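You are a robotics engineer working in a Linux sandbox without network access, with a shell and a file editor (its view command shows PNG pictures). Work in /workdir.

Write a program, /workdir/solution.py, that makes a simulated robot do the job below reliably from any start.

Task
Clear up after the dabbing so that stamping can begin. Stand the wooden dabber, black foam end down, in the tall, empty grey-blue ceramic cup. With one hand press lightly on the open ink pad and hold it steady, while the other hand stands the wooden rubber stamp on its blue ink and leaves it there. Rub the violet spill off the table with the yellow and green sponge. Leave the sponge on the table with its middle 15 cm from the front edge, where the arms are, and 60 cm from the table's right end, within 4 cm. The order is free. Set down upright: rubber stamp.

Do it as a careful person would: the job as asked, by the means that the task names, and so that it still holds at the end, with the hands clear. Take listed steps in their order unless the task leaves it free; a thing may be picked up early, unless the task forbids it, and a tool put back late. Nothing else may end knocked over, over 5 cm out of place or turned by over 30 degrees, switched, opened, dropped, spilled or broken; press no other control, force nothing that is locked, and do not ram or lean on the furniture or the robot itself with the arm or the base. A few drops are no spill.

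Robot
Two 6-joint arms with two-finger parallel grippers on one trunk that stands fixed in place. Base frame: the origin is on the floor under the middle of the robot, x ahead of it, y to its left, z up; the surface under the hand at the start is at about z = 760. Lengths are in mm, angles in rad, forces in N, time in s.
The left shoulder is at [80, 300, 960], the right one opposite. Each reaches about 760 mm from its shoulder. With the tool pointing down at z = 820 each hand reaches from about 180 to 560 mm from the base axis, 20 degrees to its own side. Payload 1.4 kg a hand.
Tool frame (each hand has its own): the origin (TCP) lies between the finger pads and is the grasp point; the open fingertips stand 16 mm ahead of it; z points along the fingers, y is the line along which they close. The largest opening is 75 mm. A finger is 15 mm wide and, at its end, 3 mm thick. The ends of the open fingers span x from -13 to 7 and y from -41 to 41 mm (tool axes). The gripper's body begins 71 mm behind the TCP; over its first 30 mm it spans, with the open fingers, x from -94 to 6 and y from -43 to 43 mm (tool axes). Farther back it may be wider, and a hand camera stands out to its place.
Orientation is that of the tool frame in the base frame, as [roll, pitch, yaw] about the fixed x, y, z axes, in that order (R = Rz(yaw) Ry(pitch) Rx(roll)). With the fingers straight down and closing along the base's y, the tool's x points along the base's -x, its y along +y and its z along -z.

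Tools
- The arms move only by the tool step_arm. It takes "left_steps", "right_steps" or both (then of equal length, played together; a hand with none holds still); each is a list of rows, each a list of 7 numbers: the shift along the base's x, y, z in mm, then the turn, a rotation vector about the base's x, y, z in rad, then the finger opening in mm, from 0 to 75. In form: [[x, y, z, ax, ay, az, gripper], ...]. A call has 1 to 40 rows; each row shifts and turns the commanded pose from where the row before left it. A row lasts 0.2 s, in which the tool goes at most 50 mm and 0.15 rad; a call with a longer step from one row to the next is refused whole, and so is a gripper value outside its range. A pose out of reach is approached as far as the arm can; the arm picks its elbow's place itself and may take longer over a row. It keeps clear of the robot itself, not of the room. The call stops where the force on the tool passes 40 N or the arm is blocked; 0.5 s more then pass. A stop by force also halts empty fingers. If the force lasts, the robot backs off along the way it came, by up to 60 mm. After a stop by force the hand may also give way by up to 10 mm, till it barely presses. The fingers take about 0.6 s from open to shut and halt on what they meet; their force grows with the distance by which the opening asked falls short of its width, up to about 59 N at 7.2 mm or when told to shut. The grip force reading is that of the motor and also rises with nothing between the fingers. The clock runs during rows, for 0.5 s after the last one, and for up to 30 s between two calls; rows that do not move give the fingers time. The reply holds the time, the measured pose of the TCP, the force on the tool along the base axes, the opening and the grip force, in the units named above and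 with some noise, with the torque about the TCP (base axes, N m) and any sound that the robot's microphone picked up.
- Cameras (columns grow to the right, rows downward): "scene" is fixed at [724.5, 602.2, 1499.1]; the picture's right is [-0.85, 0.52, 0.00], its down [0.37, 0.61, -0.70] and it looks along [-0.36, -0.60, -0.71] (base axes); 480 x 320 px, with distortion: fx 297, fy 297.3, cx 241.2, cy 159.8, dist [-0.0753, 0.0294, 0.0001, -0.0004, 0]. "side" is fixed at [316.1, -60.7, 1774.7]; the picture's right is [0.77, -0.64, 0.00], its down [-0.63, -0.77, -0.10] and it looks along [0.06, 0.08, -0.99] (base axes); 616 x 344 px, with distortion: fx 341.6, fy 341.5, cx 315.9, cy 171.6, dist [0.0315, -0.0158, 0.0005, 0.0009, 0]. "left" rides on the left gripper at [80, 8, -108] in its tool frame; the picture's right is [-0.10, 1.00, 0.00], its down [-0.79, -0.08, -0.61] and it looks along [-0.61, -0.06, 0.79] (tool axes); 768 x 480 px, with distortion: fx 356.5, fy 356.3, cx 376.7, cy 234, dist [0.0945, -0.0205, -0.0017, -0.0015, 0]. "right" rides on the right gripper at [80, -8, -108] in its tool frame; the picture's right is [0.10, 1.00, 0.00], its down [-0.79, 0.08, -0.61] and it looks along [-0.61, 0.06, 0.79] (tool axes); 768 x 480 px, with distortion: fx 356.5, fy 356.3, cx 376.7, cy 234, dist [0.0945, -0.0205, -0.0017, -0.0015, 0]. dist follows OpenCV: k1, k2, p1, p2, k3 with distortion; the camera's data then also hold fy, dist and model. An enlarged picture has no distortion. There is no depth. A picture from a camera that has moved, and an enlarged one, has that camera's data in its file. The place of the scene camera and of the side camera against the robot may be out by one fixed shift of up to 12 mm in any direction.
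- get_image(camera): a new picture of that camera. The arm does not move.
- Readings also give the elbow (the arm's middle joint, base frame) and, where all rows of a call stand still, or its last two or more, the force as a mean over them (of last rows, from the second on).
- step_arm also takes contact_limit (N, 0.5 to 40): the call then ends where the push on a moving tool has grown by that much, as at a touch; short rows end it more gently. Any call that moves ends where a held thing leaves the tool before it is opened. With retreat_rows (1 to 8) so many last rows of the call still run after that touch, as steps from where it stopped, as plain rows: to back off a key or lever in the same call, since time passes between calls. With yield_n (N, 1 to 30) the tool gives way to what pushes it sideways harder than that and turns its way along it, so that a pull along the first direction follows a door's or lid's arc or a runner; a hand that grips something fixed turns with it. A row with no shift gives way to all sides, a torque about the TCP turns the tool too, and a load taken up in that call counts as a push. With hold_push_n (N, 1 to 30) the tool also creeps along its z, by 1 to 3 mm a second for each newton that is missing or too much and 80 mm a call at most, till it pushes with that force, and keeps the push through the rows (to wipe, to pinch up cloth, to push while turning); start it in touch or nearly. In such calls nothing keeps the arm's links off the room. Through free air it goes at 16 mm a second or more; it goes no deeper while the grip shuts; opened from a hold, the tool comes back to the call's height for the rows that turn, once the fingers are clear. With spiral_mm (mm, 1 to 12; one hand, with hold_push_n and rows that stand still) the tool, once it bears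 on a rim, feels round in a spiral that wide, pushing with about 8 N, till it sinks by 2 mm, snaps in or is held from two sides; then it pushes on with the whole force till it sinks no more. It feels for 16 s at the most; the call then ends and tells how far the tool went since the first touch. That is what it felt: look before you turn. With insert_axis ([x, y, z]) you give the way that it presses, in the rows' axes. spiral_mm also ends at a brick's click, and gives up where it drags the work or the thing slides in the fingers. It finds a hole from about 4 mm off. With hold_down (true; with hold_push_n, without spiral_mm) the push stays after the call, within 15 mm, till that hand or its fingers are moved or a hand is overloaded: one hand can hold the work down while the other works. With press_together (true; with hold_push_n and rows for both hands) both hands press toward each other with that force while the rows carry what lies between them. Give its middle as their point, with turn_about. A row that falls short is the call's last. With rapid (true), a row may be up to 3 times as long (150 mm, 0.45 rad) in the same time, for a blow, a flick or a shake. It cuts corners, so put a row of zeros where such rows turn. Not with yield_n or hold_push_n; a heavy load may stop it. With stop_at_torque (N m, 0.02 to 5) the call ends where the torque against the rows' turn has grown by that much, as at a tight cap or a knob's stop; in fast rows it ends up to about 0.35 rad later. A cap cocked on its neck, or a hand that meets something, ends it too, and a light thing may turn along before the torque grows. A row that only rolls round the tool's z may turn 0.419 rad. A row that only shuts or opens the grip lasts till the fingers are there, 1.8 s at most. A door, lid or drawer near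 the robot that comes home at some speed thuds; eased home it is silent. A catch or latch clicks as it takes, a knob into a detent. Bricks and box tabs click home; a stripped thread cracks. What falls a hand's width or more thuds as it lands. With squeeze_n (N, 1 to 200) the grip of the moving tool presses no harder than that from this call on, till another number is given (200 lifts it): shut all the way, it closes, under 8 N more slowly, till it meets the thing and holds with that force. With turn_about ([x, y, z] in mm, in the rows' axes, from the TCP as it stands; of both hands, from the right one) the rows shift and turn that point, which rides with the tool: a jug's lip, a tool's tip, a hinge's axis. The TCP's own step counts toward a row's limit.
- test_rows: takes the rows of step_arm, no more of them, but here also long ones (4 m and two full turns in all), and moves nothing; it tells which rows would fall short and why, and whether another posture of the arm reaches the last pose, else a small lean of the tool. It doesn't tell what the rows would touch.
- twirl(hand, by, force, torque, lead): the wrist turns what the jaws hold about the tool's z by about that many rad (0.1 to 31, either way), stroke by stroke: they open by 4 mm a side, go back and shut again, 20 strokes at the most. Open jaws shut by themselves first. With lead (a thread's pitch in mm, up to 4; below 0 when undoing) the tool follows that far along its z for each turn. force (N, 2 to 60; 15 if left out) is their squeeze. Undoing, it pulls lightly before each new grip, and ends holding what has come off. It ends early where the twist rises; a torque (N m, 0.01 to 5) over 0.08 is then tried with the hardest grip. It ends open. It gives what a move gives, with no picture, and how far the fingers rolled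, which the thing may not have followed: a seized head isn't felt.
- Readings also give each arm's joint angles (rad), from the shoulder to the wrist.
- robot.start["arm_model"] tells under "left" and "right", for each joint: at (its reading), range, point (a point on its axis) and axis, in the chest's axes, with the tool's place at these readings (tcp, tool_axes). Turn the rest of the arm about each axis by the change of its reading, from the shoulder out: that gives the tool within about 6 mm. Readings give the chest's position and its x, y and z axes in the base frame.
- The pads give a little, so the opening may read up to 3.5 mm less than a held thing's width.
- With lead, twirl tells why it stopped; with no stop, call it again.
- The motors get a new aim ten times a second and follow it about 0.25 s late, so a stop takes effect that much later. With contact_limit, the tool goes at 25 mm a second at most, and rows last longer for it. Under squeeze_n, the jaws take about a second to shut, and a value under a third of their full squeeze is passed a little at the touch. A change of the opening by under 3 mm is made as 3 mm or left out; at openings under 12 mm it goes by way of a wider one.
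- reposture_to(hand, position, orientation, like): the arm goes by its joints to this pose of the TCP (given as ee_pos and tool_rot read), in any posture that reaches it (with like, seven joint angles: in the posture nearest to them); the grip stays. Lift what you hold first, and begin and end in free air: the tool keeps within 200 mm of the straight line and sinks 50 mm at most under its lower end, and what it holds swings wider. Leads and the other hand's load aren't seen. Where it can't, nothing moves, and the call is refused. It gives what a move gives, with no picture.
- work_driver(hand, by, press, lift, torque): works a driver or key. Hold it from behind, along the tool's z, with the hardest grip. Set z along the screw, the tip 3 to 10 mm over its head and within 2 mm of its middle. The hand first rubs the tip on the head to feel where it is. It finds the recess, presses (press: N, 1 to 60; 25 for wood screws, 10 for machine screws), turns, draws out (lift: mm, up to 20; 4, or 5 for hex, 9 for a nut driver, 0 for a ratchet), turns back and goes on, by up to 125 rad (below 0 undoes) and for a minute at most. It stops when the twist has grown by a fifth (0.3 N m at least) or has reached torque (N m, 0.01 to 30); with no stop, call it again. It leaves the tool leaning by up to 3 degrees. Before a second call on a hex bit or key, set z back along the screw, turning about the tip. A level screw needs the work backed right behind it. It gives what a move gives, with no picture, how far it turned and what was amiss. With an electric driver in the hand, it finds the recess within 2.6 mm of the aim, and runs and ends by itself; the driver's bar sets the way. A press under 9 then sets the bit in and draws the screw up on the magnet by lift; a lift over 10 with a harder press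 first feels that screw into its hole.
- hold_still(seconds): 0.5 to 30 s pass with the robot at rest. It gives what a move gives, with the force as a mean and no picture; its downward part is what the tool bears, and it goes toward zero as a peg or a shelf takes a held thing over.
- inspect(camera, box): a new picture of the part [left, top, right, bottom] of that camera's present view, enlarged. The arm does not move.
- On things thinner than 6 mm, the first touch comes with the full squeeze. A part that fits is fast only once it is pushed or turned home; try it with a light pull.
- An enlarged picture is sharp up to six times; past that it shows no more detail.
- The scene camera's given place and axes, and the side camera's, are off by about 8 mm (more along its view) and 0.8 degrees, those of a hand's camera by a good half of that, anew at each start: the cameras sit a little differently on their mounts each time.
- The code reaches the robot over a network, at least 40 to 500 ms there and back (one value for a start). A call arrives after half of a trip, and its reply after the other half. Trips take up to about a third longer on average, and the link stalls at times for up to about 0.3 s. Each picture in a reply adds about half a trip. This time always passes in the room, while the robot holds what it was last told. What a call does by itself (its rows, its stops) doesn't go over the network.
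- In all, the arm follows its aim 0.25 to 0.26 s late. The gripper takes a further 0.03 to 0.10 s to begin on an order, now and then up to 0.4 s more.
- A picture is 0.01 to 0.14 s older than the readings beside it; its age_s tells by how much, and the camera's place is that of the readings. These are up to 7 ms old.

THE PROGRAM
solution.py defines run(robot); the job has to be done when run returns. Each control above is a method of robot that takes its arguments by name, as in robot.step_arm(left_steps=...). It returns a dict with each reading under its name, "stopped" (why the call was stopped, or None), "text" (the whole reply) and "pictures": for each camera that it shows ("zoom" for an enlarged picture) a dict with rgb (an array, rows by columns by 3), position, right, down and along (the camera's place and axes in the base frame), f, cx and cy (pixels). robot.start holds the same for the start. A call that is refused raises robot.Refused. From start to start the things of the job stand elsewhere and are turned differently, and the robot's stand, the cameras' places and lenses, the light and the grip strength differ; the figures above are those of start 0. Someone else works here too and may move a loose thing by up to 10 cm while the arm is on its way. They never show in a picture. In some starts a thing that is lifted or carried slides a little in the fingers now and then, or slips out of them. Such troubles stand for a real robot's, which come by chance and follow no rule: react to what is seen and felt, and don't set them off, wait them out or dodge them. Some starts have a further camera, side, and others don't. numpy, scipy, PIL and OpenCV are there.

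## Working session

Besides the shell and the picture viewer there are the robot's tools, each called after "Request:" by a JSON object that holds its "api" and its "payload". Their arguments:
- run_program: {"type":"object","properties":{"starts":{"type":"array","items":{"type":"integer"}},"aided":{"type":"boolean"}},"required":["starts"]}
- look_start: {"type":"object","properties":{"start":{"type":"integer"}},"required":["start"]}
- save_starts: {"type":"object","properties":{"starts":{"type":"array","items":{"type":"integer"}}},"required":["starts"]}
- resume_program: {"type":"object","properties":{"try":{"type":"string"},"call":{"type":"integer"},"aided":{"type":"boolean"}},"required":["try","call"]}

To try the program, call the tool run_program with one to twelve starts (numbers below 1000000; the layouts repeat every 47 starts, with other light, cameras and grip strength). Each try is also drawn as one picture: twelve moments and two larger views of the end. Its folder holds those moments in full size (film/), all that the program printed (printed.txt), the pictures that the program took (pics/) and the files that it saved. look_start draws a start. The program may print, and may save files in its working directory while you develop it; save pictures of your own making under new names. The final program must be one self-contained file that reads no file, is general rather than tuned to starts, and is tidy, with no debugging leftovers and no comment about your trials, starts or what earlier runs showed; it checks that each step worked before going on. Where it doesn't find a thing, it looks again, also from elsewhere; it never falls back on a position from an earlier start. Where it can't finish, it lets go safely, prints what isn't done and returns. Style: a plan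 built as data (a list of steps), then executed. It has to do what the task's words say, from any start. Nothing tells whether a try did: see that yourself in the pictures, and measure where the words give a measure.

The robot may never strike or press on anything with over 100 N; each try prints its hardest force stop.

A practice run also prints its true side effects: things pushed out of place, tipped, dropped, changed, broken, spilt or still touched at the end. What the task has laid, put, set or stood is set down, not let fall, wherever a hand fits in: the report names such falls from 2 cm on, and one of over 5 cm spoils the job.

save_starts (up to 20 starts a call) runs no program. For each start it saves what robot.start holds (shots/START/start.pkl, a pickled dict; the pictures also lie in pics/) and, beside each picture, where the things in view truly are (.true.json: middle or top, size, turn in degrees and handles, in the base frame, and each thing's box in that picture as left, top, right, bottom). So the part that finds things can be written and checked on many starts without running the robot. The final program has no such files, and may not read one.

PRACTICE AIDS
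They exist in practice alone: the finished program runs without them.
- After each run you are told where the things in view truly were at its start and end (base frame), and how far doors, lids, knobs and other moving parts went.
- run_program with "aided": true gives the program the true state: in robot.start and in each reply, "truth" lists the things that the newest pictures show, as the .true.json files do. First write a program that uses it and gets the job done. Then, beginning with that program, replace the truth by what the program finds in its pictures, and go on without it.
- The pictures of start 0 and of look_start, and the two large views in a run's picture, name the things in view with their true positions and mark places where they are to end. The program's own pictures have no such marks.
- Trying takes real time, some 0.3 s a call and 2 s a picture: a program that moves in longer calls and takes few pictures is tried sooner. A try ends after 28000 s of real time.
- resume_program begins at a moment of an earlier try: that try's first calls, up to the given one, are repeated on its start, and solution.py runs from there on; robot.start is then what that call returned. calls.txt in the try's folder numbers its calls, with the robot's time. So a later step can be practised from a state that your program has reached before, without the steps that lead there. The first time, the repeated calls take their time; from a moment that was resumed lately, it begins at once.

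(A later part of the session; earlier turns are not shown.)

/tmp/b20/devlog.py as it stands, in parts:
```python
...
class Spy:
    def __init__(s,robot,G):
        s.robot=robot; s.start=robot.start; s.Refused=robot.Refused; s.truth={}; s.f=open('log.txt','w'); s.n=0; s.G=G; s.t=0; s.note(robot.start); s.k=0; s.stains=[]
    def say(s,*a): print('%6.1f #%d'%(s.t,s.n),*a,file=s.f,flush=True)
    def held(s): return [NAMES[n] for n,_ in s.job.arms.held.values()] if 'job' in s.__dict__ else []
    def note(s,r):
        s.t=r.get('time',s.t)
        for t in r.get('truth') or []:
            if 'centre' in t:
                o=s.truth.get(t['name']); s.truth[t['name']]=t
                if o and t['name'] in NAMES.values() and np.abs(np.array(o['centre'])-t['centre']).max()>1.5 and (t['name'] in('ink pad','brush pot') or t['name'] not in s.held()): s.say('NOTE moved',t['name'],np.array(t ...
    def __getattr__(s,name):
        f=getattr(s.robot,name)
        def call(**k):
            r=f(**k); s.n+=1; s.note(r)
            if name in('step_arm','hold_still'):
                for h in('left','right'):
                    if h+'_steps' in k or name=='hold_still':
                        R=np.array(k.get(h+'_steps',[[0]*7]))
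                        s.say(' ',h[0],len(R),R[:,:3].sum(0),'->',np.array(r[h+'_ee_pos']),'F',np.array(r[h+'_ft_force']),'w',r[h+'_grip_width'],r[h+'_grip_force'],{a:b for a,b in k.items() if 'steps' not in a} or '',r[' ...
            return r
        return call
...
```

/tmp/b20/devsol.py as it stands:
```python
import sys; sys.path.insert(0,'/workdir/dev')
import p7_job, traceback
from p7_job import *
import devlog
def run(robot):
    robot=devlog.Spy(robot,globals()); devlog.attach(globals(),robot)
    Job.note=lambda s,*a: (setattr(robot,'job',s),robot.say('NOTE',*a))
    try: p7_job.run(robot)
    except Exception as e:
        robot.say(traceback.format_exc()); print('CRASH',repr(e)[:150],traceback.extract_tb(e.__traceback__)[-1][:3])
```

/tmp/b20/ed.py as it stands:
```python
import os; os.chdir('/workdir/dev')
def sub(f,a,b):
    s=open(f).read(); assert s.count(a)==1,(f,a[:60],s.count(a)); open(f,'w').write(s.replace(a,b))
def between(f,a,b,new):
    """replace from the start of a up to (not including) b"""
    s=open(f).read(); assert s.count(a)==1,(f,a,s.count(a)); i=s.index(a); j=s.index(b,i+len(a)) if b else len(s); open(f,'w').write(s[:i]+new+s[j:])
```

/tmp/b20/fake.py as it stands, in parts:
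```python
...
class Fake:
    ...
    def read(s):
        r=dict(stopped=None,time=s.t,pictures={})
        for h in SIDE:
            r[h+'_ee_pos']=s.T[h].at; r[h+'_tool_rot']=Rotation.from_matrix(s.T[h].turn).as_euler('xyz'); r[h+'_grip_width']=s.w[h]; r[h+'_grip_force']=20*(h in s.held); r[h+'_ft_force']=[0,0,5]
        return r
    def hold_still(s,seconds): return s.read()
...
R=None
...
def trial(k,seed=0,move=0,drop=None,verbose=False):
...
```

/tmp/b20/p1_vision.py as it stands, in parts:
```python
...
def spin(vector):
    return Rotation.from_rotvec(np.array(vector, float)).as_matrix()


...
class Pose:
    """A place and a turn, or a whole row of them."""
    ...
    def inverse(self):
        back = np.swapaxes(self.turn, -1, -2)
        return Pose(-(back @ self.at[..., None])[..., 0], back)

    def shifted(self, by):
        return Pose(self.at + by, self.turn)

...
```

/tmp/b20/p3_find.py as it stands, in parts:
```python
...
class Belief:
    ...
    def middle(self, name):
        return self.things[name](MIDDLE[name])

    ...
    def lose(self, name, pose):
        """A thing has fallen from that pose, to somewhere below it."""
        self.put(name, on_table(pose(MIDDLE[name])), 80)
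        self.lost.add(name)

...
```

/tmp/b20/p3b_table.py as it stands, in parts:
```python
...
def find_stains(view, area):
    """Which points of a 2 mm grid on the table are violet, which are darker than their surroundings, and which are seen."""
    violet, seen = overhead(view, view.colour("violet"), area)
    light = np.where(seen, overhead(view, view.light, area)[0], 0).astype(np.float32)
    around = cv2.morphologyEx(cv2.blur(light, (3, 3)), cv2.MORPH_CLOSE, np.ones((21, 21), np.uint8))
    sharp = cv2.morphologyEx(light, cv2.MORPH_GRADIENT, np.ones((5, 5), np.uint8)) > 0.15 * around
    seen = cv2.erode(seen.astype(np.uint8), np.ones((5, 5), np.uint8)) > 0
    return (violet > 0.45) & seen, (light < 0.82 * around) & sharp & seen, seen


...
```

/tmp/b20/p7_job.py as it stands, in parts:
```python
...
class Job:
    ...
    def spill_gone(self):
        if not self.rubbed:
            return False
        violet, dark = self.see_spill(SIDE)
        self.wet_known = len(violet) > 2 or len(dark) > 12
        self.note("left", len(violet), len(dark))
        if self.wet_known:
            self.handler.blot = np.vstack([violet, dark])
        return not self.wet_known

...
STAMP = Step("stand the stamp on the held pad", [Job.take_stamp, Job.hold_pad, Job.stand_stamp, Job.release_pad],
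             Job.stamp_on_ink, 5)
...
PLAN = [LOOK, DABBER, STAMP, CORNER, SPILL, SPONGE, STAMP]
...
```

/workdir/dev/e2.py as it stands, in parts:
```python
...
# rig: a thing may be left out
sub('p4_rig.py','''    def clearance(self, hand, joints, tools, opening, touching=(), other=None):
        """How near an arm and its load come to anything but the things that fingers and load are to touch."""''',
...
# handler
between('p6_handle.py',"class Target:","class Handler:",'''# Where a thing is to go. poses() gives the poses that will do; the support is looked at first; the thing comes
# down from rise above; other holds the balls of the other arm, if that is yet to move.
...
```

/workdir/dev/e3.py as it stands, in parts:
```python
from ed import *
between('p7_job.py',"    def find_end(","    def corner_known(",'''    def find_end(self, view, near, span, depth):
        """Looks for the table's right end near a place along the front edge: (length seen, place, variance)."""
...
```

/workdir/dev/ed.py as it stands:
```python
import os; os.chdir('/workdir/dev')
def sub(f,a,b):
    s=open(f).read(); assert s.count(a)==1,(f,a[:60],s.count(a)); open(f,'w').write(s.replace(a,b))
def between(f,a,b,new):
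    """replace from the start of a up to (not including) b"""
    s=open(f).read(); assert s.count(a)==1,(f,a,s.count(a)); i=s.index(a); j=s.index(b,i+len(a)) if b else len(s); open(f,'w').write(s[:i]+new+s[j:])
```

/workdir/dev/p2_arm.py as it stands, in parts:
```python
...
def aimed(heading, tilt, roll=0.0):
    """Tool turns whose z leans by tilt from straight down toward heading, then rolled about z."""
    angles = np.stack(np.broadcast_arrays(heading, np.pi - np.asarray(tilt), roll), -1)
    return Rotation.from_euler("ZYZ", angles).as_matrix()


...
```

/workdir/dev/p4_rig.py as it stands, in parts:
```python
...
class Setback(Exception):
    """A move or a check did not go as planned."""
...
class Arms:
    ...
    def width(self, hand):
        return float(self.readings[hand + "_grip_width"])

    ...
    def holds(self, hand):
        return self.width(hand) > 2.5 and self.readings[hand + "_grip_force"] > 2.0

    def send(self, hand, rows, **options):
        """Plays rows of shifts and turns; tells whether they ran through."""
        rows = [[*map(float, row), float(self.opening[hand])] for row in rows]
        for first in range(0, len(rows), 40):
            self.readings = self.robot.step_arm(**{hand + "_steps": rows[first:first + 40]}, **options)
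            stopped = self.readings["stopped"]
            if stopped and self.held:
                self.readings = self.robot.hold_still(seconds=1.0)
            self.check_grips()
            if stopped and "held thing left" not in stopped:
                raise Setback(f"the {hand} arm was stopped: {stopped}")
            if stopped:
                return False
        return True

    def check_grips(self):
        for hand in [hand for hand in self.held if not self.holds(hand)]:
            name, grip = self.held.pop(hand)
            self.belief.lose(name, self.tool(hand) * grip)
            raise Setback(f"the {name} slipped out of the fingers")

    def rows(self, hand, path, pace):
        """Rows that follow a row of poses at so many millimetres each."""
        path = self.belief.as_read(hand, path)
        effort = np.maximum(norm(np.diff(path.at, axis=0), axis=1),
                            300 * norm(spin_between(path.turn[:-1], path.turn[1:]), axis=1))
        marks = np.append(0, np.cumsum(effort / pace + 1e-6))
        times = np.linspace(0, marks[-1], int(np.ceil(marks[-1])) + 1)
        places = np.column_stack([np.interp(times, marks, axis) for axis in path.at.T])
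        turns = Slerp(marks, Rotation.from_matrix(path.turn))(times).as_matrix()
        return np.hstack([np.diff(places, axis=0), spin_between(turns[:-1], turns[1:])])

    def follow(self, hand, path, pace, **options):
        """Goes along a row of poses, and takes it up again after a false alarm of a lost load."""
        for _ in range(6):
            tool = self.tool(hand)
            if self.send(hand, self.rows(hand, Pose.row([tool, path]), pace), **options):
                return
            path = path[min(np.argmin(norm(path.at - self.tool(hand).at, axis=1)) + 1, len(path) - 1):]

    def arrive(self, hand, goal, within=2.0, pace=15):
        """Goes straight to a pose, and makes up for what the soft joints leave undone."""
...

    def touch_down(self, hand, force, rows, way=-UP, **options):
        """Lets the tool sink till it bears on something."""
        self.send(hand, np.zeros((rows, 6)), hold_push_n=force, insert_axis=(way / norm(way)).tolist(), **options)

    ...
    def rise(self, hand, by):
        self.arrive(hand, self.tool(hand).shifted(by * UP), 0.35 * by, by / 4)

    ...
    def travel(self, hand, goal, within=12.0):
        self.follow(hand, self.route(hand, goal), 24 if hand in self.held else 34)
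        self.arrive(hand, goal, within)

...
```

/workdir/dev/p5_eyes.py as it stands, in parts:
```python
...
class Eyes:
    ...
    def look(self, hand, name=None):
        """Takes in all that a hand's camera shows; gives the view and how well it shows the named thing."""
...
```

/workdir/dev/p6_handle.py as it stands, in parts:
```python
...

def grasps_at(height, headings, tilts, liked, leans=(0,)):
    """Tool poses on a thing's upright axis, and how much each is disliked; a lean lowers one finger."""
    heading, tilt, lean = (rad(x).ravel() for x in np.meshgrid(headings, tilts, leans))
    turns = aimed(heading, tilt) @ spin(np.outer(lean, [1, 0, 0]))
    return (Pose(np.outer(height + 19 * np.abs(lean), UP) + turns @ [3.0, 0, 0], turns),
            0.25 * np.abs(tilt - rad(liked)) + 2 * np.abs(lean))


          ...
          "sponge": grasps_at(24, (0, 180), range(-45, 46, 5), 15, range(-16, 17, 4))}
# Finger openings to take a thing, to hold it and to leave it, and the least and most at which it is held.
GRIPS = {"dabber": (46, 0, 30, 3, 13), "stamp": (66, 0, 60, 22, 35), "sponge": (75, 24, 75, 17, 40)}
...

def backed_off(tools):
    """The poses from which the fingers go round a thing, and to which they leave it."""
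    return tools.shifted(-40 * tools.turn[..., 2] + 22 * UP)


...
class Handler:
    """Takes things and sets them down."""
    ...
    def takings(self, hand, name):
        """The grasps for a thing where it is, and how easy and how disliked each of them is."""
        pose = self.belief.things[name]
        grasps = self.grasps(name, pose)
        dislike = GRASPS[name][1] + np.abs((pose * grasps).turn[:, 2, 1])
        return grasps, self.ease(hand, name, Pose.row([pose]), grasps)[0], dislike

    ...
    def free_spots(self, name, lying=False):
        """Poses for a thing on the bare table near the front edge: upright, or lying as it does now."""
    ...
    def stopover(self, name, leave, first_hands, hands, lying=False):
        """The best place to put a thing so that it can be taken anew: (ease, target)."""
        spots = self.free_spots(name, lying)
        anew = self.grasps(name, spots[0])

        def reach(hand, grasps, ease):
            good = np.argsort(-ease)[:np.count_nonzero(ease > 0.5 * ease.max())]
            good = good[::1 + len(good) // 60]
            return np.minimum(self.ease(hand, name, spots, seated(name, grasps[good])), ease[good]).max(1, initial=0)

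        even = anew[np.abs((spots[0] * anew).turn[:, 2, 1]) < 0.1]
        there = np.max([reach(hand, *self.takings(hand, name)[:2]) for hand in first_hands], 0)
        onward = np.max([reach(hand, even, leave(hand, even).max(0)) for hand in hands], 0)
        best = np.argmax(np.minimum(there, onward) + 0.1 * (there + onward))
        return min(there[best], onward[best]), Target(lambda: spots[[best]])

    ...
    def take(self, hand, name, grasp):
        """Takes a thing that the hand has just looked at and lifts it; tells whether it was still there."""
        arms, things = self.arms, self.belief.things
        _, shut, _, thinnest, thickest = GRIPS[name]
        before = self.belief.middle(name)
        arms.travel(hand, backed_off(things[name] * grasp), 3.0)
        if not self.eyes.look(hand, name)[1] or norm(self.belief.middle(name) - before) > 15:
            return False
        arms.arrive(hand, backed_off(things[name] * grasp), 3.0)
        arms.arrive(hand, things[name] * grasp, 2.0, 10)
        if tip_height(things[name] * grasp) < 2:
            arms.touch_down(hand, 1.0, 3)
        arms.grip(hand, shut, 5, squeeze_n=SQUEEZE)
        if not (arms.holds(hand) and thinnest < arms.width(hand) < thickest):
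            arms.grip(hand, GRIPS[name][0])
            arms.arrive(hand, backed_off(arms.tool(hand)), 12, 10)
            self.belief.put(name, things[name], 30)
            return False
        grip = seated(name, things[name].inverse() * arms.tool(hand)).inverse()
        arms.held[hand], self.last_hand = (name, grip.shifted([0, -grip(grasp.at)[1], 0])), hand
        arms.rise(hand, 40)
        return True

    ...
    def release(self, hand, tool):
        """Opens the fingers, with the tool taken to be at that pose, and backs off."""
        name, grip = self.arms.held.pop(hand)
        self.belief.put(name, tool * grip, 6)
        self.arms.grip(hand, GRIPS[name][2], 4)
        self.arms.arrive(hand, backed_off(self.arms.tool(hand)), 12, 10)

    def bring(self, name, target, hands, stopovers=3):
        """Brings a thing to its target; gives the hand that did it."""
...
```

```bash
cd /workdir/dev; python3 - <<'E'
from ed import *
sub('p3b_table.py','> 0.15 * around','> 0.08 * around')
sub('p3b_table.py','(light < 0.82 * around)','(light < 0.9 * around)')
sub('p7_job.py','len(dark) > 12','len(dark) > 14')
between('p4_rig.py','    def check_grips(self):','    def rows(self','''    def check_grips(self):
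        """Objects if a load is gone; a grip that has gone slack gets a moment to take hold again."""
        for hand in list(self.held):
            for _ in range(3):
                if not self.holds(hand):
                    self.readings = self.robot.hold_still(seconds=0.8)
            if not self.holds(hand):
                name, grip = self.held.pop(hand)
                self.belief.lose(name, self.tool(hand) * grip)
                raise Setback(f"the {name} slipped out of the fingers")

''')
sub('p4_rig.py','''            stopped = self.readings["stopped"]
            if stopped and self.held:
                self.readings = self.robot.hold_still(seconds=1.0)
''','''            stopped = self.readings["stopped"]
            if stopped and self.held:
                self.readings = self.robot.hold_still(seconds=0.8)
''')
sub('p4_rig.py','''    def touch_down(self''','''    def line_up(self, hand, goal):
        """Centres the fingers on a pose, along the line on which they close."""
        for _ in range(6):
            tool = self.tool(hand)
            off = goal.inverse()(tool.at)[1]
            if abs(off) < 1.2:
                return
            self.follow(hand, Pose.row([tool.shifted(-off * goal.turn[:, 1])]), 10)

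    def touch_down(self''')
sub('p6_handle.py','''def backed_off(tools):
    """The poses from which the fingers go round a thing, and to which they leave it."""
    return tools.shifted(-40 * tools.turn[..., 2] + 22 * UP)''','''def backed_off(tools, share=1.0):
    """The poses from which the fingers go round a thing."""
    return tools.shifted(share * (22 * UP - 40 * tools.turn[..., 2]))''')
sub('p6_handle.py','''        arms.travel(hand, backed_off(things[name] * grasp), 3.0)
        if not self.eyes.look(hand, name)[1] or norm(self.belief.middle(name) - before) > 15:
            return False
        arms.arrive(hand, backed_off(things[name] * grasp), 3.0)
        arms.arrive(hand, things[name] * grasp, 2.0, 10)
''','''        arms.travel(hand, backed_off(things[name] * grasp), 6.0)
        if not self.eyes.look(hand, name)[1] or norm(self.belief.middle(name) - before) > 15:
            return False
        arms.arrive(hand, backed_off(things[name] * grasp, 0.65), 4.0, 10)
        self.eyes.look(hand)
        arms.line_up(hand, things[name] * grasp)
        arms.arrive(hand, things[name] * grasp, 2.5, 8)
''')
sub('p6_handle.py','''        """Opens the fingers, with the tool taken to be at that pose, and backs off."""''','''        """Opens the fingers, with the tool taken to be at that pose, and lifts them off."""''')
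sub('p6_handle.py','''        self.arms.arrive(hand, backed_off(self.arms.tool(hand)), 12, 10)

    def bring''','''        self.arms.rise(hand, 40)

    def bring''')
E
grep -n "backed_off" p6_handle.py p7_job.py; cat fake.py | head -120
```

```text
p6_handle.py:23:def backed_off(tools, share=1.0):
p6_handle.py:72:        for stage in (tools, tools.shifted(rise * UP), backed_off(tools)):
p6_handle.py:155:        arms.travel(hand, backed_off(things[name] * grasp), 6.0)
p6_handle.py:158:        arms.arrive(hand, backed_off(things[name] * grasp, 0.65), 4.0, 10)
p6_handle.py:167:            arms.arrive(hand, backed_off(arms.tool(hand)), 12, 10)
p7_job.py:130:            stamper = self.arms.balls(OTHER[hand], Pose.row([tool, tool.shifted(45 * UP), backed_off(tool)]), 60)
# development only: kinematic stand-in for the robot and the eyes, to test the planning
import sys,time,pickle,io,contextlib
import p7_job
from p7_job import *
np.set_printoptions(linewidth=200,suppress=True,precision=1)
LAY=pickle.load(open('/workdir/dev/lay.pkl','rb'))
WID={'dabber':8,'stamp':30,'sponge':26}
class Fake:
    class Refused(Exception): pass
    def __init__(s,lay,rng,move=0,drop=None):
        s.W={n:Pose(*p) for n,p in lay['things'].items()}; s.blot=lay['blot']; s.front=Pose(*lay['front']); s.corner=Pose(*lay['corner'])
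        s.T={h:Pose([397,300*SIDE[h],886],aimed(0,0)) for h in SIDE}; s.w=dict.fromkeys(SIDE,75.); s.held={}; s.t=0; s.n=0; s.rng=rng; s.wet=True; s.drop=drop; s.log=[]
        for _ in range(move): s.shove(rng.choice(list(s.W)))
        s.start=s.read()
    def free(s,n,p):
        pts=p(shape_points(n)); f=s.front.inverse()(pts)
        return f[:,0].min()>10 and f[:,0].max()<420 and all(distance_to(o,q,pts).min()>6 for o,q in s.W.items() if o!=n) and norm((s.blot-p.at)[:,:2],axis=1).min()>30
    def shove(s,n):
        for _ in range(50):
            p=s.W[n].swung(UP*s.rng.uniform(-.4,.4),s.W[n].at).shifted(level(np.array(s.rng.uniform(0,7)))*s.rng.uniform(40,100))
            if s.free(n,p): s.W[n]=p; return
    def read(s):
        r=dict(stopped=None,time=s.t,pictures={})
        for h in SIDE:
            r[h+'_ee_pos']=s.T[h].at; r[h+'_tool_rot']=Rotation.from_matrix(s.T[h].turn).as_euler('xyz'); r[h+'_grip_width']=s.w[h]; r[h+'_grip_force']=20*(h in s.held); r[h+'_ft_force']=[0,0,5]
        return r
    def hold_still(s,seconds): return s.read()
    def step_arm(s,left_steps=None,right_steps=None,**o):
        h='left' if left_steps else 'right'; rows=np.array(left_steps or right_steps); s.n+=1; s.t+=.7+.2*len(rows)
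        assert len(rows)<=40 and norm(rows[:,:3],axis=1).max()<=50 and norm(rows[:,3:6],axis=1).max()<=.15
        for r in rows:
            s.T[h]=Pose(s.T[h].at+r[:3],spin(r[3:6])@s.T[h].turn)
            if h in s.held:
                n,g=s.held[h]; s.W[n]=s.T[h]*g
                if s.drop==n and s.W[n].at[2]>800 and s.rng.random()<.08:
                    for _ in range(30):
                        p=on_table(s.W[n].at+s.rng.normal(0,30,3),s.rng.uniform(0,7))*RESTS[n][s.rng.integers(1,len(RESTS[n]))][0]
                        if s.free(n,p): s.W[n]=p; del s.held[h]; s.drop=None; break
        w=rows[-1,6]
        if 'hold_push_n' in o and not rows[:,:3].any():
            ax=np.array(o['insert_axis']); ax/=-ax[2]
            if h in s.held:
                n,g=s.held[h]; s.T[h]=s.T[h].shifted(ax*(12 if len(rows)==30 else 14)); s.W[n]=s.T[h]*g
                if len(rows)==30: s.wet=False
            else: s.T[h]=s.T[h].shifted(ax*12*('hold_down' in o))
        if 'squeeze_n' in o:
            n=min(WID,key=lambda n:distance_to(n,s.W[n],s.T[h].at[None])[0])
            if distance_to(n,s.W[n],s.T[h].at[None])[0]<14: s.held[h]=n,s.T[h].inverse()*s.W[n]
        if h in s.held and w>WID[s.held[h][0]]+5: del s.held[h]
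        s.w[h]=WID[s.held[h][0]] if h in s.held else w
        return s.read()
class V:
    def __init__(s,c): s.camera=c; s.open=None
    def scale(s,p): return 1
Belief.variance=lambda *a:50.
def einit(s,robot,belief,arms):
    s.robot,s.belief,s.arms=robot,belief,arms; s.fixed=['scene']
    s.mount={h:Pose([80,8*SIDE[h],-108]) for h in SIDE}
def know(s):
    for n,p in R.W.items():
        if n not in [x for x,_ in s.arms.held.values()] and not(n=='dabber' and norm((p.at-R.W['cup'].at)[:2])<20): s.belief.put(n,p,2.5); s.belief.lost.discard(n)
Eyes.__init__=einit; Eyes.view=lambda s,c:V(c); Eyes.zoom=lambda s,v,p:v
Eyes.look=lambda s,h,n=None:(know(s),(V(h),1.))[1]; Eyes.survey=lambda s,n,scan=True:(know(s),[])[1]; Eyes.unmoved=lambda s,h,n:True
p7_job.hide=lambda *a:None
R=None
def edge(views,frame,across,along,turns):
    if abs(wrap(frame.yaw-R.front.yaw))<1: return 1000,R.front
    if views[0].camera not in SIDE and not R.seen_end: return 0,frame
    return 300,Pose(R.corner.at,frame.turn)
p7_job.find_edge=edge; p7_job.find_spill=lambda v,a:R.blot
def stains(v,area):
    m=(norm(area[...,None,:2]-R.blot[::9,:2],axis=-1).min(-1)<4)&R.wet; return m,m,np.ones(m.shape,bool)
p7_job.find_stains=stains
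Job.wood_in_cup=lambda s,v: 100*(norm((R.W['dabber'].at-R.W['cup'].at)[:2])<20)
def trial(k,seed=0,move=0,drop=None,verbose=False):
    global R
    R=Fake(LAY[k],np.random.default_rng(seed*100+k),move,drop); R.seen_end=k==35 or seed%2; notes=[]
    Job.note=lambda s,*a: notes.append(a) or (verbose and sys.__stdout__.write('%d %s\n'%(R.t,a)))
    out=io.StringIO(); t=time.process_time()
    with contextlib.redirect_stdout(out):
        try: p7_job.run(R)
        except Setback as e: print('CRASH',e)
    pr=[a for a in notes if a[0]=='press']
    ok=[norm((R.W['dabber'].at-R.W['cup'].at)[:2])<10,norm(R.W['stamp'].at-R.W['pad'](INK))<12,not R.wet,norm((R.W['sponge'](MIDDLE['sponge'])-R.corner([150,600,0]))[:2])<15]
    return all(ok) and not out.getvalue(),'%d/%d %s t%d cpu%d %s %s'%(k,seed,''.join('-+'[int(x)] for x in ok),R.t,time.process_time()-t,' '.join('%s%.1f/%.1f%s'%(a[1][0],a[2],a[3],np.round(a[4][:2]).astype(int) if a[4] is not False else '') for a in pr),'; '.join(dict.fromkeys(x.split(': ')[-1] for x in out.getvalue().splitlines())))
if __name__=='__main__':
    import argparse,multiprocessing as mp
    p=argparse.ArgumentParser(); p.add_argument('k',type=int,nargs='*'); p.add_argument('-s',type=int,default=0); p.add_argument('-m',type=int,default=0); p.add_argument('-d'); p.add_argument('-v',action='store_true'); p.add_argument('-a',action='store_true'); a=p.parse_args()
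    jobs=[(k,a.s,a.m,a.d,a.v) for k in a.k or range(47)]
    res=mp.Pool(2).starmap(trial,jobs,1) if len(jobs)>1 else [trial(*jobs[0])]
    for ok,t in res:
        if a.a or not ok: print(t)
    print(sum(ok for ok,_ in res),'of',len(res))
```

```bash
cd /workdir/dev; python3 - <<'E'
from ed import *
sub('fake.py',"return all(ok) and not out.getvalue(),","return all(ok) and (drop or not out.getvalue()) and True,")
sub('fake.py',"ax*(12 if len(rows)==30 else 14)","ax*(12 if len(rows)==30 else 14)")
sub('fake.py',"' '.join('%s%.1f/%.1f%s'%(a[1][0],a[2],a[3],np.round(a[4][:2]).astype(int) if a[4] is not False else '') for a in pr)","(R.dropped if drop else ' '.join('%s%.1f'%(a[1][0],a[2]) for a in pr))")
sub('fake.py',"s.drop=drop; s.log=[]","s.drop=drop; s.log=[]; s.dropped=''")
sub('fake.py',"del s.held[h]; s.drop=None; break","del s.held[h]; s.drop=None; s.dropped='%s z%s x%s'%(p.at.round(),p.turn[:,2].round(1),p.turn[:,0].round(1)); break")
E
(time ./fk -d dabber) 2>&1 | cut -c1-170;  ./fk -d stamp | cut -c1-170
```

```text
2/0 -+++ t197 cpu7 [ 448. -140.  775.] z[ 0.5  0.9 -0.1] x[-0.1 -0.1 -1. ] the dabber slipped out of the fingers; the dabber is out of reach; stand the dabber in the cup
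3/0 -+++ t200 cpu5 [607. -73. 775.] z[ 1.   0.2 -0.1] x[-0.1 -0.  -1. ] the dabber slipped out of the fingers; the dabber is out of reach; stand the dabber in the cup
8/0 -+++ t207 cpu7 [ 566. -214.  775.] z[ 0.6  0.8 -0.1] x[-0.1 -0.1 -1. ] the dabber slipped out of the fingers; the dabber is out of reach; stand the dabber in the cup
12/0 -+++ t193 cpu5 [ 595. -169.  775.] z[-1.   0.2 -0.1] x[ 0.1 -0.  -1. ] the dabber slipped out of the fingers; the dabber is out of reach; stand the dabber in the cup
14/0 -+++ t190 cpu7 [493.  97. 775.] z[-0.5  0.9 -0.1] x[ 0.1 -0.1 -1. ] the dabber slipped out of the fingers; the dabber is out of reach; stand the dabber in the cup
21/0 -+++ t220 cpu6 [ 654. -116.  775.] z[-0.8  0.6 -0.1] x[ 0.1 -0.1 -1. ] the dabber slipped out of the fingers; the dabber is out of reach; stand the dabber in the cup
22/0 -+++ t210 cpu10 [ 397. -209.  775.] z[-0.9  0.4 -0.1] x[ 0.1 -0.  -1. ] the dabber slipped out of the fingers; the dabber is out of reach; stand the dabber in the cu
24/0 -+++ t211 cpu7 [466.  48. 775.] z[ 0.4 -0.9 -0.1] x[-0.   0.1 -1. ] the dabber slipped out of the fingers; the dabber is out of reach; stand the dabber in the cup
27/0 -+++ t199 cpu7 [453.  15. 775.] z[-0.5  0.9 -0.1] x[ 0.1 -0.1 -1. ] the dabber slipped out of the fingers; the dabber is out of reach; stand the dabber in the cup
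31/0 -+++ t189 cpu7 [397. 165. 775.] z[ 1.   0.3 -0.1] x[-0.1 -0.  -1. ] the dabber slipped out of the fingers; the dabber is out of reach; stand the dabber in the cup
32/0 -+++ t206 cpu4 [ 565. -164.  775.] z[ 0.4  0.9 -0.1] x[-0.  -0.1 -1. ] the dabber slipped out of the fingers; the dabber is out of reach; stand the dabber in the cup
36/0 -+++ t198 cpu6 [581. -84. 775.] z[ 0.6  0.8 -0.1] x[-0.1 -0.1 -1. ] the dabber slipped out of the fingers; the dabber is out of reach; stand the dabber in the cup
41/0 -+++ t199 cpu8 [569. -76. 775.] z[ 1.  -0.2 -0.1] x[-0.1  0.  -1. ] the dabber slipped out of the fingers; the dabber is out of reach; stand the dabber in the cup
42/0 -+++ t204 cpu6 [ 480. -230.  775.] z[ 0.2  1.  -0.1] x[-0.  -0.1 -1. ] the dabber slipped out of the fingers; the dabber is out of reach; stand the dabber in the cup
33 of 47

real	2m14.176s
user	4m19.520s
sys	0m3.583s
2/0 +-++ t192 cpu16 [437. 242. 796.] z[ 0.5  0.8 -0.3] x[-0.2 -0.3 -0.9] the stamp slipped out of the fingers; the stamp is out of reach; stand the stamp on the held pad
6/0 +-++ t192 cpu18 [451. 385. 796.] z[ 0.8 -0.4 -0.3] x[-0.3  0.2 -0.9] the stamp slipped out of the fingers; the stamp is out of reach; stand the stamp on the held pad
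11/0 +-++ t186 cpu13 [500. 281. 796.] z[ 0.6  0.7 -0.3] x[-0.2 -0.3 -0.9] the stamp slipped out of the fingers; the stamp is out of reach; stand the stamp on the held pad
13/0 +-++ t155 cpu18 [626. 485. 776.] z[ 0.1 -1.   0. ] x[1.  0.1 0. ] the stamp slipped out of the fingers; the stamp is out of reach; stand the stamp on the held pad
16/0 +-++ t194 cpu10 [508. 294. 796.] z[ 0.1 -0.9 -0.3] x[-0.1  0.3 -0.9] the stamp slipped out of the fingers; the stamp is out of reach; stand the stamp on the held pad
17/0 +-++ t185 cpu11 [465.  99. 796.] z[ 0.7  0.6 -0.3] x[-0.2 -0.2 -0.9] the stamp slipped out of the fingers; the stamp is out of reach; stand the stamp on the held pad
20/0 +-++ t182 cpu21 [324. 290. 796.] z[ 0.9  0.3 -0.3] x[-0.3 -0.1 -0.9] the stamp slipped out of the fingers; the stamp is out of reach; stand the stamp on the held pad
26/0 +-++ t177 cpu17 [554. 420. 796.] z[-0.3 -0.9 -0.3] x[ 0.1  0.3 -0.9] the stamp slipped out of the fingers; the stamp is out of reach; stand the stamp on the held pad
29/0 +-++ t160 cpu15 [434. 154. 796.] z[ 0.6  0.7 -0.3] x[-0.2 -0.3 -0.9] the stamp slipped out of the fingers; the stamp is out of reach; stand the stamp on the held pad
35/0 +-++ t182 cpu21 [547. 160. 796.] z[ 0.8 -0.5 -0.3] x[-0.3  0.2 -0.9] the stamp slipped out of the fingers; the stamp is out of reach; stand the stamp on the held pad
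44/0 +-++ t189 cpu8 [640. 266. 796.] z[ 0.9 -0.  -0.3] x[-0.3  0.  -0.9] the stamp slipped out of the fingers; the stamp is out of reach; stand the stamp on the held pad
45/0 +-++ t189 cpu11 [548. 271. 776.] z[ 0.3 -1.   0. ] x[1.  0.3 0. ] the stamp slipped out of the fingers; the stamp is out of reach; stand the stamp on the held pad
46/0 +-++ t186 cpu16 [550. 240. 796.] z[ 0.8  0.5 -0.3] x[-0.3 -0.2 -0.9] the stamp slipped out of the fingers; the stamp is out of reach; stand the stamp on the held pad
34 of 47
```

```bash
cd /workdir/dev; sed -n '/^SHAPES/,/^}/p' p1_vision.py; cat > dbg_drop.py <<'E'
import sys; from fake import *
import fake
st=Handler.stopover
def st2(s,name,leave,first,hands,lying=False):
    r=st(s,name,leave,first,hands,lying); print('  stopover',name,'lying' if lying else 'up',round(r[0],2),r[1].poses()[0].at,'spots',len(s.free_spots(name,lying)),file=sys.stderr); return r
Handler.stopover=st2
ch=Handler.choose
def ch2(s,hands,name,leave):
    r=ch(s,hands,name,leave); print('choose',name,round(r[0],2),r[1],'take',[(h,round(s.takings(h,name)[1].max(),2),int((s.takings(h,name)[1]>0).sum())) for h in hands],s.belief.things[name].at,s.belief.things[name].turn[:,2],file=sys.stderr); return r
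Handler.choose=ch2
Step=p7_job.Step; p7_job.PLAN[:]=[p7_job.LOOK]+[{'dabber':p7_job.DABBER,'stamp':p7_job.STAMP}[sys.argv[1]]._replace(tries=2)] if sys.argv[1]=='dabber' else [p7_job.LOOK,p7_job.DABBER,p7_job.STAMP._replace(tries=2)]
for k in sys.argv[2:]:
    print(trial(int(k),0,0,sys.argv[1])[1][:100],{n:p.at for n,p in fake.R.W.items()})
E
python3 dbg_drop.py dabber 24 31 27 2>&1 | cut -c1-250
```

```text
SHAPES = {
    "dabber": [("dark", turned((12.5, 0), (12.5, 20.5))),
               ("wood", turned((12.2, 20.5), (12.2, 24.5), (4.2, 28))),
               ("wood", turned((4.2, 28), (4.2, 100)))],
    "stamp": [("wood", np.vstack([slab(62, 32, 6, 16, 2), slab(59, 29, 4, 18, 1)])),
              ("wood", turned((8.5, 18), (7, 36))),
              ("wood", turned((7, 36), (15, 56), (15.7, 62), (14.5, 70), (7, 78)))],
    "cup": [("slate", turned((33, 0), (35, 95))),
            ("hollow", turned((30.5, 95)))],
    "pad": [("case", slab(110, 70, 0, 8, 3, 37)),
            ("case", slab(110, 72, 0, 16, 3, -36)),
            ("ink", slab(98, 60, 14, 14, 2, -36))],
    "sponge": [("foam", slab(93.5, 63, 0, 32, 8)),
               ("green", slab(93.5, 63, 25, 32, 8))],
}
choose dabber 0.95 right take [('left', np.float64(1.0), 241), ('right', np.float64(1.0), 53)] [440. 173. 760.] [0. 0. 1.]
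choose dabber 0.95 right take [('left', np.float64(0.0), 0), ('right', np.float64(1.0), 53)] [440. 173. 760.] [0. 0. 1.]
choose dabber 0.0 left take [('left', np.float64(0.0), 0), ('right', np.float64(0.0), 0)] [466.1  48.2 774.7] [ 0.4 -0.9 -0.1]
  stopover dabber up 0.0 [503.  70. 760.] spots 80
  stopover dabber lying 0.0 [517.2  25.2 774.7] spots 80
choose dabber 0.65 left take [('left', np.float64(1.0), 255), ('right', np.float64(1.0), 30)] [405. 234. 760.] [0. 0. 1.]
choose dabber 0.65 left take [('left', np.float64(1.0), 255), ('right', np.float64(0.0), 0)] [405. 234. 760.] [0. 0. 1.]
choose dabber 0.0 left take [('left', np.float64(0.02), 4), ('right', np.float64(0.0), 0)] [397.3 164.7 774.7] [ 1.   0.3 -0.1]
  stopover dabber up 0.0 [ 593. -230.  760.] spots 80
  stopover dabber lying 0.0 [ 619.1 -190.2  774.7] spots 80
choose dabber 0.65 right take [('left', np.float64(1.0), 253), ('right', np.float64(0.99), 26)] [422. 251. 760.] [0. 0. 1.]
choose dabber 0.65 right take [('left', np.float64(1.0), 32), ('right', np.float64(0.99), 26)] [422. 251. 760.] [0. 0. 1.]
choose dabber 0.0 left take [('left', np.float64(0.0), 0), ('right', np.float64(0.0), 0)] [453.   14.9 774.7] [-0.5  0.9 -0.1]
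  stopover dabber up 0.0 [363. 190. 760.] spots 80
  stopover dabber lying 0.0 [385.1 149.6 774.7] spots 80
24/0 ---- t27 cpu1 [466.  48. 775.] z[ 0.4 -0.9 -0.1] x[-0.   0.1 -1. ] the dabber slipped out of th {'dabber': array([466.1,  48.2, 774.7]), 'stamp': array([610., 324., 760.]), 'cup': array([561., -53., 760.]), 'pad': array([677.,  98., 760.]), 'spo
31/0 ---- t24 cpu1 [397. 165. 775.] z[ 1.   0.3 -0.1] x[-0.1 -0.  -1. ] the dabber slipped out of th {'dabber': array([397.3, 164.7, 774.7]), 'stamp': array([490., 294., 760.]), 'cup': array([596., -70., 760.]), 'pad': array([509., 104., 760.]), 'spo
27/0 ---- t26 cpu1 [453.  15. 775.] z[-0.5  0.9 -0.1] x[ 0.1 -0.1 -1. ] the dabber slipped out of th {'dabber': array([453. ,  14.9, 774.7]), 'stamp': array([579., 226., 760.]), 'cup': array([626., -92., 760.]), 'pad': array([498., 101., 760.]), 'spo
```

```bash
cd /workdir/dev; sed -i 's/round(s.takings(h,name)\[1\].max(),2)/float(round(s.takings(h,name)[1].max(),2))/; s/{n:p.at for n,p in fake.R.W.items()}/[p.at[:2].round().tolist() for n,p in fake.R.W.items()]/' dbg_drop.py; sed -i "s/^ch=Handler.choose/ch=Handler.choose/; s/r=ch(s,hands,name,leave); print/r=ch(s,hands,name,leave); s.lies(name) and print/" dbg_drop.py; python3 dbg_drop.py stamp 2 11 17 29 46 45 20 2>&1 | cut -c1-210
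```

```text
choose stamp 0.0 right take [('right', 0.0, 0)] [437.2 241.6 796.5] [ 0.5  0.8 -0.3]
  stopover stamp up 0.0 [458. 130. 760.] spots 80
  stopover stamp lying 0.0 [473.  158.  796.5] spots 80
choose stamp 0.0 right take [('right', 0.0, 0)] [500.5 280.6 796.5] [ 0.6  0.7 -0.3]
  stopover stamp up 0.0 [508. 130. 760.] spots 80
  stopover stamp lying 0.0 [503.8 220.8 796.5] spots 80
choose stamp 0.0 left take [('left', 0.99, 25)] [465.   98.9 796.5] [ 0.7  0.6 -0.3]
  stopover stamp up 0.0 [503.  80. 760.] spots 80
  stopover stamp lying 0.0 [479.2 120.3 796.5] spots 80
choose stamp 0.0 left take [('left', 0.75, 38)] [433.9 153.8 796.5] [ 0.6  0.7 -0.3]
  stopover stamp up 0.0 [458.  80. 760.] spots 80
  stopover stamp lying 0.0 [453.9 110.8 796.5] spots 80
choose stamp 0.0 right take [('right', 0.0, 0)] [549.8 239.7 796.5] [ 0.8  0.5 -0.3]
  stopover stamp up 0.0 [503. 140. 760.] spots 80
  stopover stamp lying 0.0 [431.6 123.  796.5] spots 80
choose stamp 0.0 left take [('left', 0.0, 0)] [548.1 271.3 776. ] [ 0.3 -1.   0. ]
  stopover stamp up 0.0 [458. 120. 760.] spots 80
  stopover stamp lying 0.0 [461.7  84.4 776. ] spots 80
choose stamp 0.0 left take [('left', 1.0, 23)] [324.4 290.3 796.5] [ 0.9  0.3 -0.3]
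  stopover stamp up 0.0 [363. 130. 760.] spots 80
  stopover stamp lying 0.0 [377.3 159.3 796.5] spots 80
2/0 +--- t78 cpu3 [437. 242. 796.] z[ 0.5  0.8 -0.3] x[-0.2 -0.3 -0.9] the stamp slipped out of the  [[561.0, -89.0], [437.0, 242.0], [561.0, -89.0], [624.0, 77.0], [468.0, -255.0]]
11/0 +--- t77 cpu2 [500. 281. 796.] z[ 0.6  0.7 -0.3] x[-0.2 -0.3 -0.9] the stamp slipped out of the [[667.0, -32.0], [500.0, 281.0], [667.0, -32.0], [649.0, 104.0], [468.0, -266.0]]
17/0 +--- t78 cpu2 [465.  99. 796.] z[ 0.7  0.6 -0.3] x[-0.2 -0.2 -0.9] the stamp slipped out of the [[581.0, -140.0], [465.0, 99.0], [581.0, -140.0], [689.0, 37.0], [394.0, -267.0]]
29/0 +--- t57 cpu3 [434. 154. 796.] z[ 0.6  0.7 -0.3] x[-0.2 -0.3 -0.9] the stamp slipped out of the [[620.0, -2.0], [434.0, 154.0], [620.0, -2.0], [602.0, 140.0], [520.0, -267.0]]
46/0 +--- t77 cpu3 [550. 240. 796.] z[ 0.8  0.5 -0.3] x[-0.3 -0.2 -0.9] the stamp slipped out of the [[603.0, -134.0], [550.0, 240.0], [603.0, -134.0], [605.0, 29.0], [542.0, -290.0]]
45/0 +--- t82 cpu2 [548. 271. 776.] z[ 0.3 -1.   0. ] x[1.  0.3 0. ] the stamp slipped out of the fi [[547.0, -47.0], [548.0, 271.0], [547.0, -47.0], [624.0, 148.0], [422.0, -149.0]]
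20/0 +--- t79 cpu4 [324. 290. 796.] z[ 0.9  0.3 -0.3] x[-0.3 -0.1 -0.9] the stamp slipped out of the [[559.0, -28.0], [324.0, 290.0], [559.0, -28.0], [531.0, 134.0], [458.0, -302.0]]
```

```bash
cd /workdir/dev; python3 - <<'E'
from ed import *
sub('p6_handle.py','''        best = np.argmax(np.minimum(there, onward) + 0.1 * (there + onward))
''','''        self.tables = there, onward
        best = np.argmax(np.minimum(there, onward) + 0.1 * (there + onward))
''')
sub('dbg_drop.py',"'spots',len(s.free_spots(name,lying)),file","[t.reshape(-1,8).max(0).round(1) for t in s.tables],file")
E
python3 dbg_drop.py stamp 2 17 29 46 45 20 2>&1 | cut -c1-210 | grep -v "^[0-9]"; grep -n -A6 "^def all_round" p1_vision.py
```

```text
choose stamp 0.0 right take [('right', 0.0, 0)] [437.2 241.6 796.5] [ 0.5  0.8 -0.3]
  stopover stamp up 0.0 [458. 130. 760.] [array([0., 0., 0., 0., 0., 0., 0., 0.]), array([0.9, 0.9, 0.9, 0.5, 0.9, 0.9, 0.9, 0.5])]
  stopover stamp lying 0.0 [473.  158.  796.5] [array([1. , 0.7, 0. , 0.3, 1. , 1. , 1. , 1. ]), array([0., 0., 0., 0., 0., 0., 0., 0.])]
choose stamp 0.0 left take [('left', 0.99, 25)] [465.   98.9 796.5] [ 0.7  0.6 -0.3]
  stopover stamp up 0.0 [503.  80. 760.] [array([0., 0., 0., 0., 0., 0., 0., 0.]), array([0.6, 0.6, 0.6, 0.6, 0.6, 0.6, 0.6, 0.6])]
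  stopover stamp lying 0.0 [479.2 120.3 796.5] [array([1. , 1. , 0. , 0. , 0.9, 1. , 0.8, 0.9]), array([0., 0., 0., 0., 0., 0., 0., 0.])]
choose stamp 0.0 left take [('left', 0.75, 38)] [433.9 153.8 796.5] [ 0.6  0.7 -0.3]
  stopover stamp up 0.0 [458.  80. 760.] [array([0., 0., 0., 0., 0., 0., 0., 0.]), array([1., 1., 1., 1., 1., 1., 1., 1.])]
  stopover stamp lying 0.0 [453.9 110.8 796.5] [array([0.8, 0.6, 0.4, 0.4, 0.8, 0.8, 0.8, 0.8]), array([0., 0., 0., 0., 0., 0., 0., 0.])]
choose stamp 0.0 right take [('right', 0.0, 0)] [549.8 239.7 796.5] [ 0.8  0.5 -0.3]
  stopover stamp up 0.0 [503. 140. 760.] [array([0., 0., 0., 0., 0., 0., 0., 0.]), array([0.7, 0.7, 0.7, 0.7, 0.7, 0.7, 0.7, 0.7])]
  stopover stamp lying 0.0 [431.6 123.  796.5] [array([0.8, 0.8, 0. , 0. , 0.6, 0.8, 0.8, 0.8]), array([0., 0., 0., 0., 0., 0., 0., 0.])]
choose stamp 0.0 left take [('left', 0.0, 0)] [548.1 271.3 776. ] [ 0.3 -1.   0. ]
  stopover stamp up 0.0 [458. 120. 760.] [array([0., 0., 0., 0., 0., 0., 0., 0.]), array([1., 1., 1., 1., 1., 1., 1., 1.])]
  stopover stamp lying 0.0 [461.7  84.4 776. ] [array([0., 0., 0., 0., 0., 0., 0., 0.]), array([0.3, 0. , 0. , 0.4, 0.8, 0.8, 0.8, 0.8])]
choose stamp 0.0 left take [('left', 1.0, 23)] [324.4 290.3 796.5] [ 0.9  0.3 -0.3]
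  stopover stamp up 0.0 [363. 130. 760.] [array([0., 0., 0., 0., 0., 0., 0., 0.]), array([1. , 1. , 1. , 0.9, 1. , 1. , 1. , 1. ])]
  stopover stamp lying 0.0 [377.3 159.3 796.5] [array([1. , 1. , 0.6, 0. , 0.7, 1. , 1. , 1. ]), array([0., 0., 0., 0., 0., 0., 0., 0.])]
88:def all_round(place, step):
89-    """Upright poses at a place, turned in steps of so many degrees."""
90-    return Pose(place, spin(np.outer(rad(np.arange(0, 360, step)), UP)))
91-
92-
93-# ---------------------------------------------------------------- shapes of the things
94-
```

```bash
cd /workdir/dev; python3 - <<'E'
from ed import *
between('p6_handle.py','def grasps_at(','# Finger openings','''def grasps_at(heights, headings, tilts, liked, leans=(0,)):
    """Tool poses on a thing's upright axis, and how much each is disliked; a lean lowers one finger."""
    height, *angles = (x.ravel() for x in np.meshgrid(heights, headings, tilts, leans))
    heading, tilt, lean = rad(angles)
    turns = aimed(heading, tilt) @ spin(np.outer(lean, [1, 0, 0]))
    useful = (height == heights[0]) | (np.abs(np.sin(heading)) < 0.1)
    return (Pose(np.outer(height + 19 * np.abs(lean), UP) + turns @ [3.0, 0, 0], turns)[useful],
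            (0.25 * np.abs(tilt - rad(liked)) + 2 * np.abs(lean) + 0.2 * (height != heights[0]))[useful])


GRASPS = {"dabber": grasps_at((90, 66, 44), range(0, 360, 10), range(-140, 141, 10), 35),
          "stamp": grasps_at((61,), range(0, 360, 10), range(-130, 131, 7), 30),
          "sponge": grasps_at((24,), (0, 180), range(-45, 46, 5), 15, range(-16, 17, 4))}
''')
sub('devlog.py',"            r=f(**k); s.n+=1; s.note(r)","            if name=='step_arm': s.trouble(k)\n            r=f(**k); s.n+=1; s.note(r)")
sub('devlog.py',"    def __getattr__(s,name):","""    def trouble(s,k):
        if 'job' not in s.__dict__: return
        for h,(n,g) in s.job.arms.held.items():
            rows=k.get(h+'_steps')
            if n in s.drops and rows and len(rows)>=4 and len(k)==1 and s.job.arms.tool(h).at[2]>800+10*(n!='sponge') and s.rng.random()<.5:
                i=s.rng.integers(1,len(rows)); w=min(s.job.arms.width(h)+(8 if n!='sponge' else 45),75)
                rows[i:]=[r[:6]+[w] for r in rows[i:i+3]]+[[0]*6+[w]]*max(0,i+4-len(rows))+rows[i+3:]+[[0]*6+[rows[0][6]]]*3
                del rows[40:]; s.drops.remove(n); s.say('NOTE SETBACK (forced drop of the %s)'%n)
    def __getattr__(s,name):""")
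sub('devlog.py',"s.k=0; s.stains=[]","s.k=0; s.stains=[]\n        s.cfg=eval(open('/workdir/dev/cfg.txt').read()); s.drops=list(s.cfg.get('drop',[])); s.rng=np.random.default_rng(int(abs(s.start['left_ee_pos'][0]*1e3+s.start['right_ee_pos'][1]*77))+s.cfg.get('seed',0))\n        if s.cfg.get('noside'): s.start=dict(s.start,pictures={c:p for c,p in s.start['pictures'].items() if c!='side'})")
sub('devsol.py',"    try: p7_job.run(robot)","    if 'plan' in robot.cfg: p7_job.PLAN[:]=[getattr(p7_job,n) for n in robot.cfg['plan']]\n    try: p7_job.run(robot)")
E
cp devsol.py ../solution.py; echo "dict(drop=['dabber','stamp','sponge'],noside=1)" > cfg.txt; ./fk -d dabber | cut -c1-120
```

```text
3/0 -+++ t200 cpu5 [607. -73. 775.] z[ 1.   0.2 -0.1] x[-0.1 -0.  -1. ] the dabber slipped out of the fingers; the dabbe
8/0 -+++ t207 cpu7 [ 566. -214.  775.] z[ 0.6  0.8 -0.1] x[-0.1 -0.1 -1. ] the dabber slipped out of the fingers; the da
21/0 -+++ t220 cpu6 [ 654. -116.  775.] z[-0.8  0.6 -0.1] x[ 0.1 -0.1 -1. ] the dabber slipped out of the fingers; the d
22/0 -+++ t205 cpu9 [ 397. -209.  775.] z[-0.9  0.4 -0.1] x[ 0.1 -0.  -1. ] the dabber slipped out of the fingers; the d
27/0 -+++ t196 cpu7 [453.  15. 775.] z[-0.5  0.9 -0.1] x[ 0.1 -0.1 -1. ] the dabber slipped out of the fingers; the dabb
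32/0 -+++ t206 cpu4 [ 565. -164.  775.] z[ 0.4  0.9 -0.1] x[-0.  -0.1 -1. ] the dabber slipped out of the fingers; the d
36/0 -+++ t198 cpu6 [581. -84. 775.] z[ 0.6  0.8 -0.1] x[-0.1 -0.1 -1. ] the dabber slipped out of the fingers; the dabb
41/0 -+++ t199 cpu8 [569. -76. 775.] z[ 1.  -0.2 -0.1] x[-0.1  0.  -1. ] the dabber slipped out of the fingers; the dabb
42/0 -+++ t204 cpu6 [ 480. -230.  775.] z[ 0.2  1.  -0.1] x[-0.  -0.1 -1. ] the dabber slipped out of the fingers; the d
38 of 47
```

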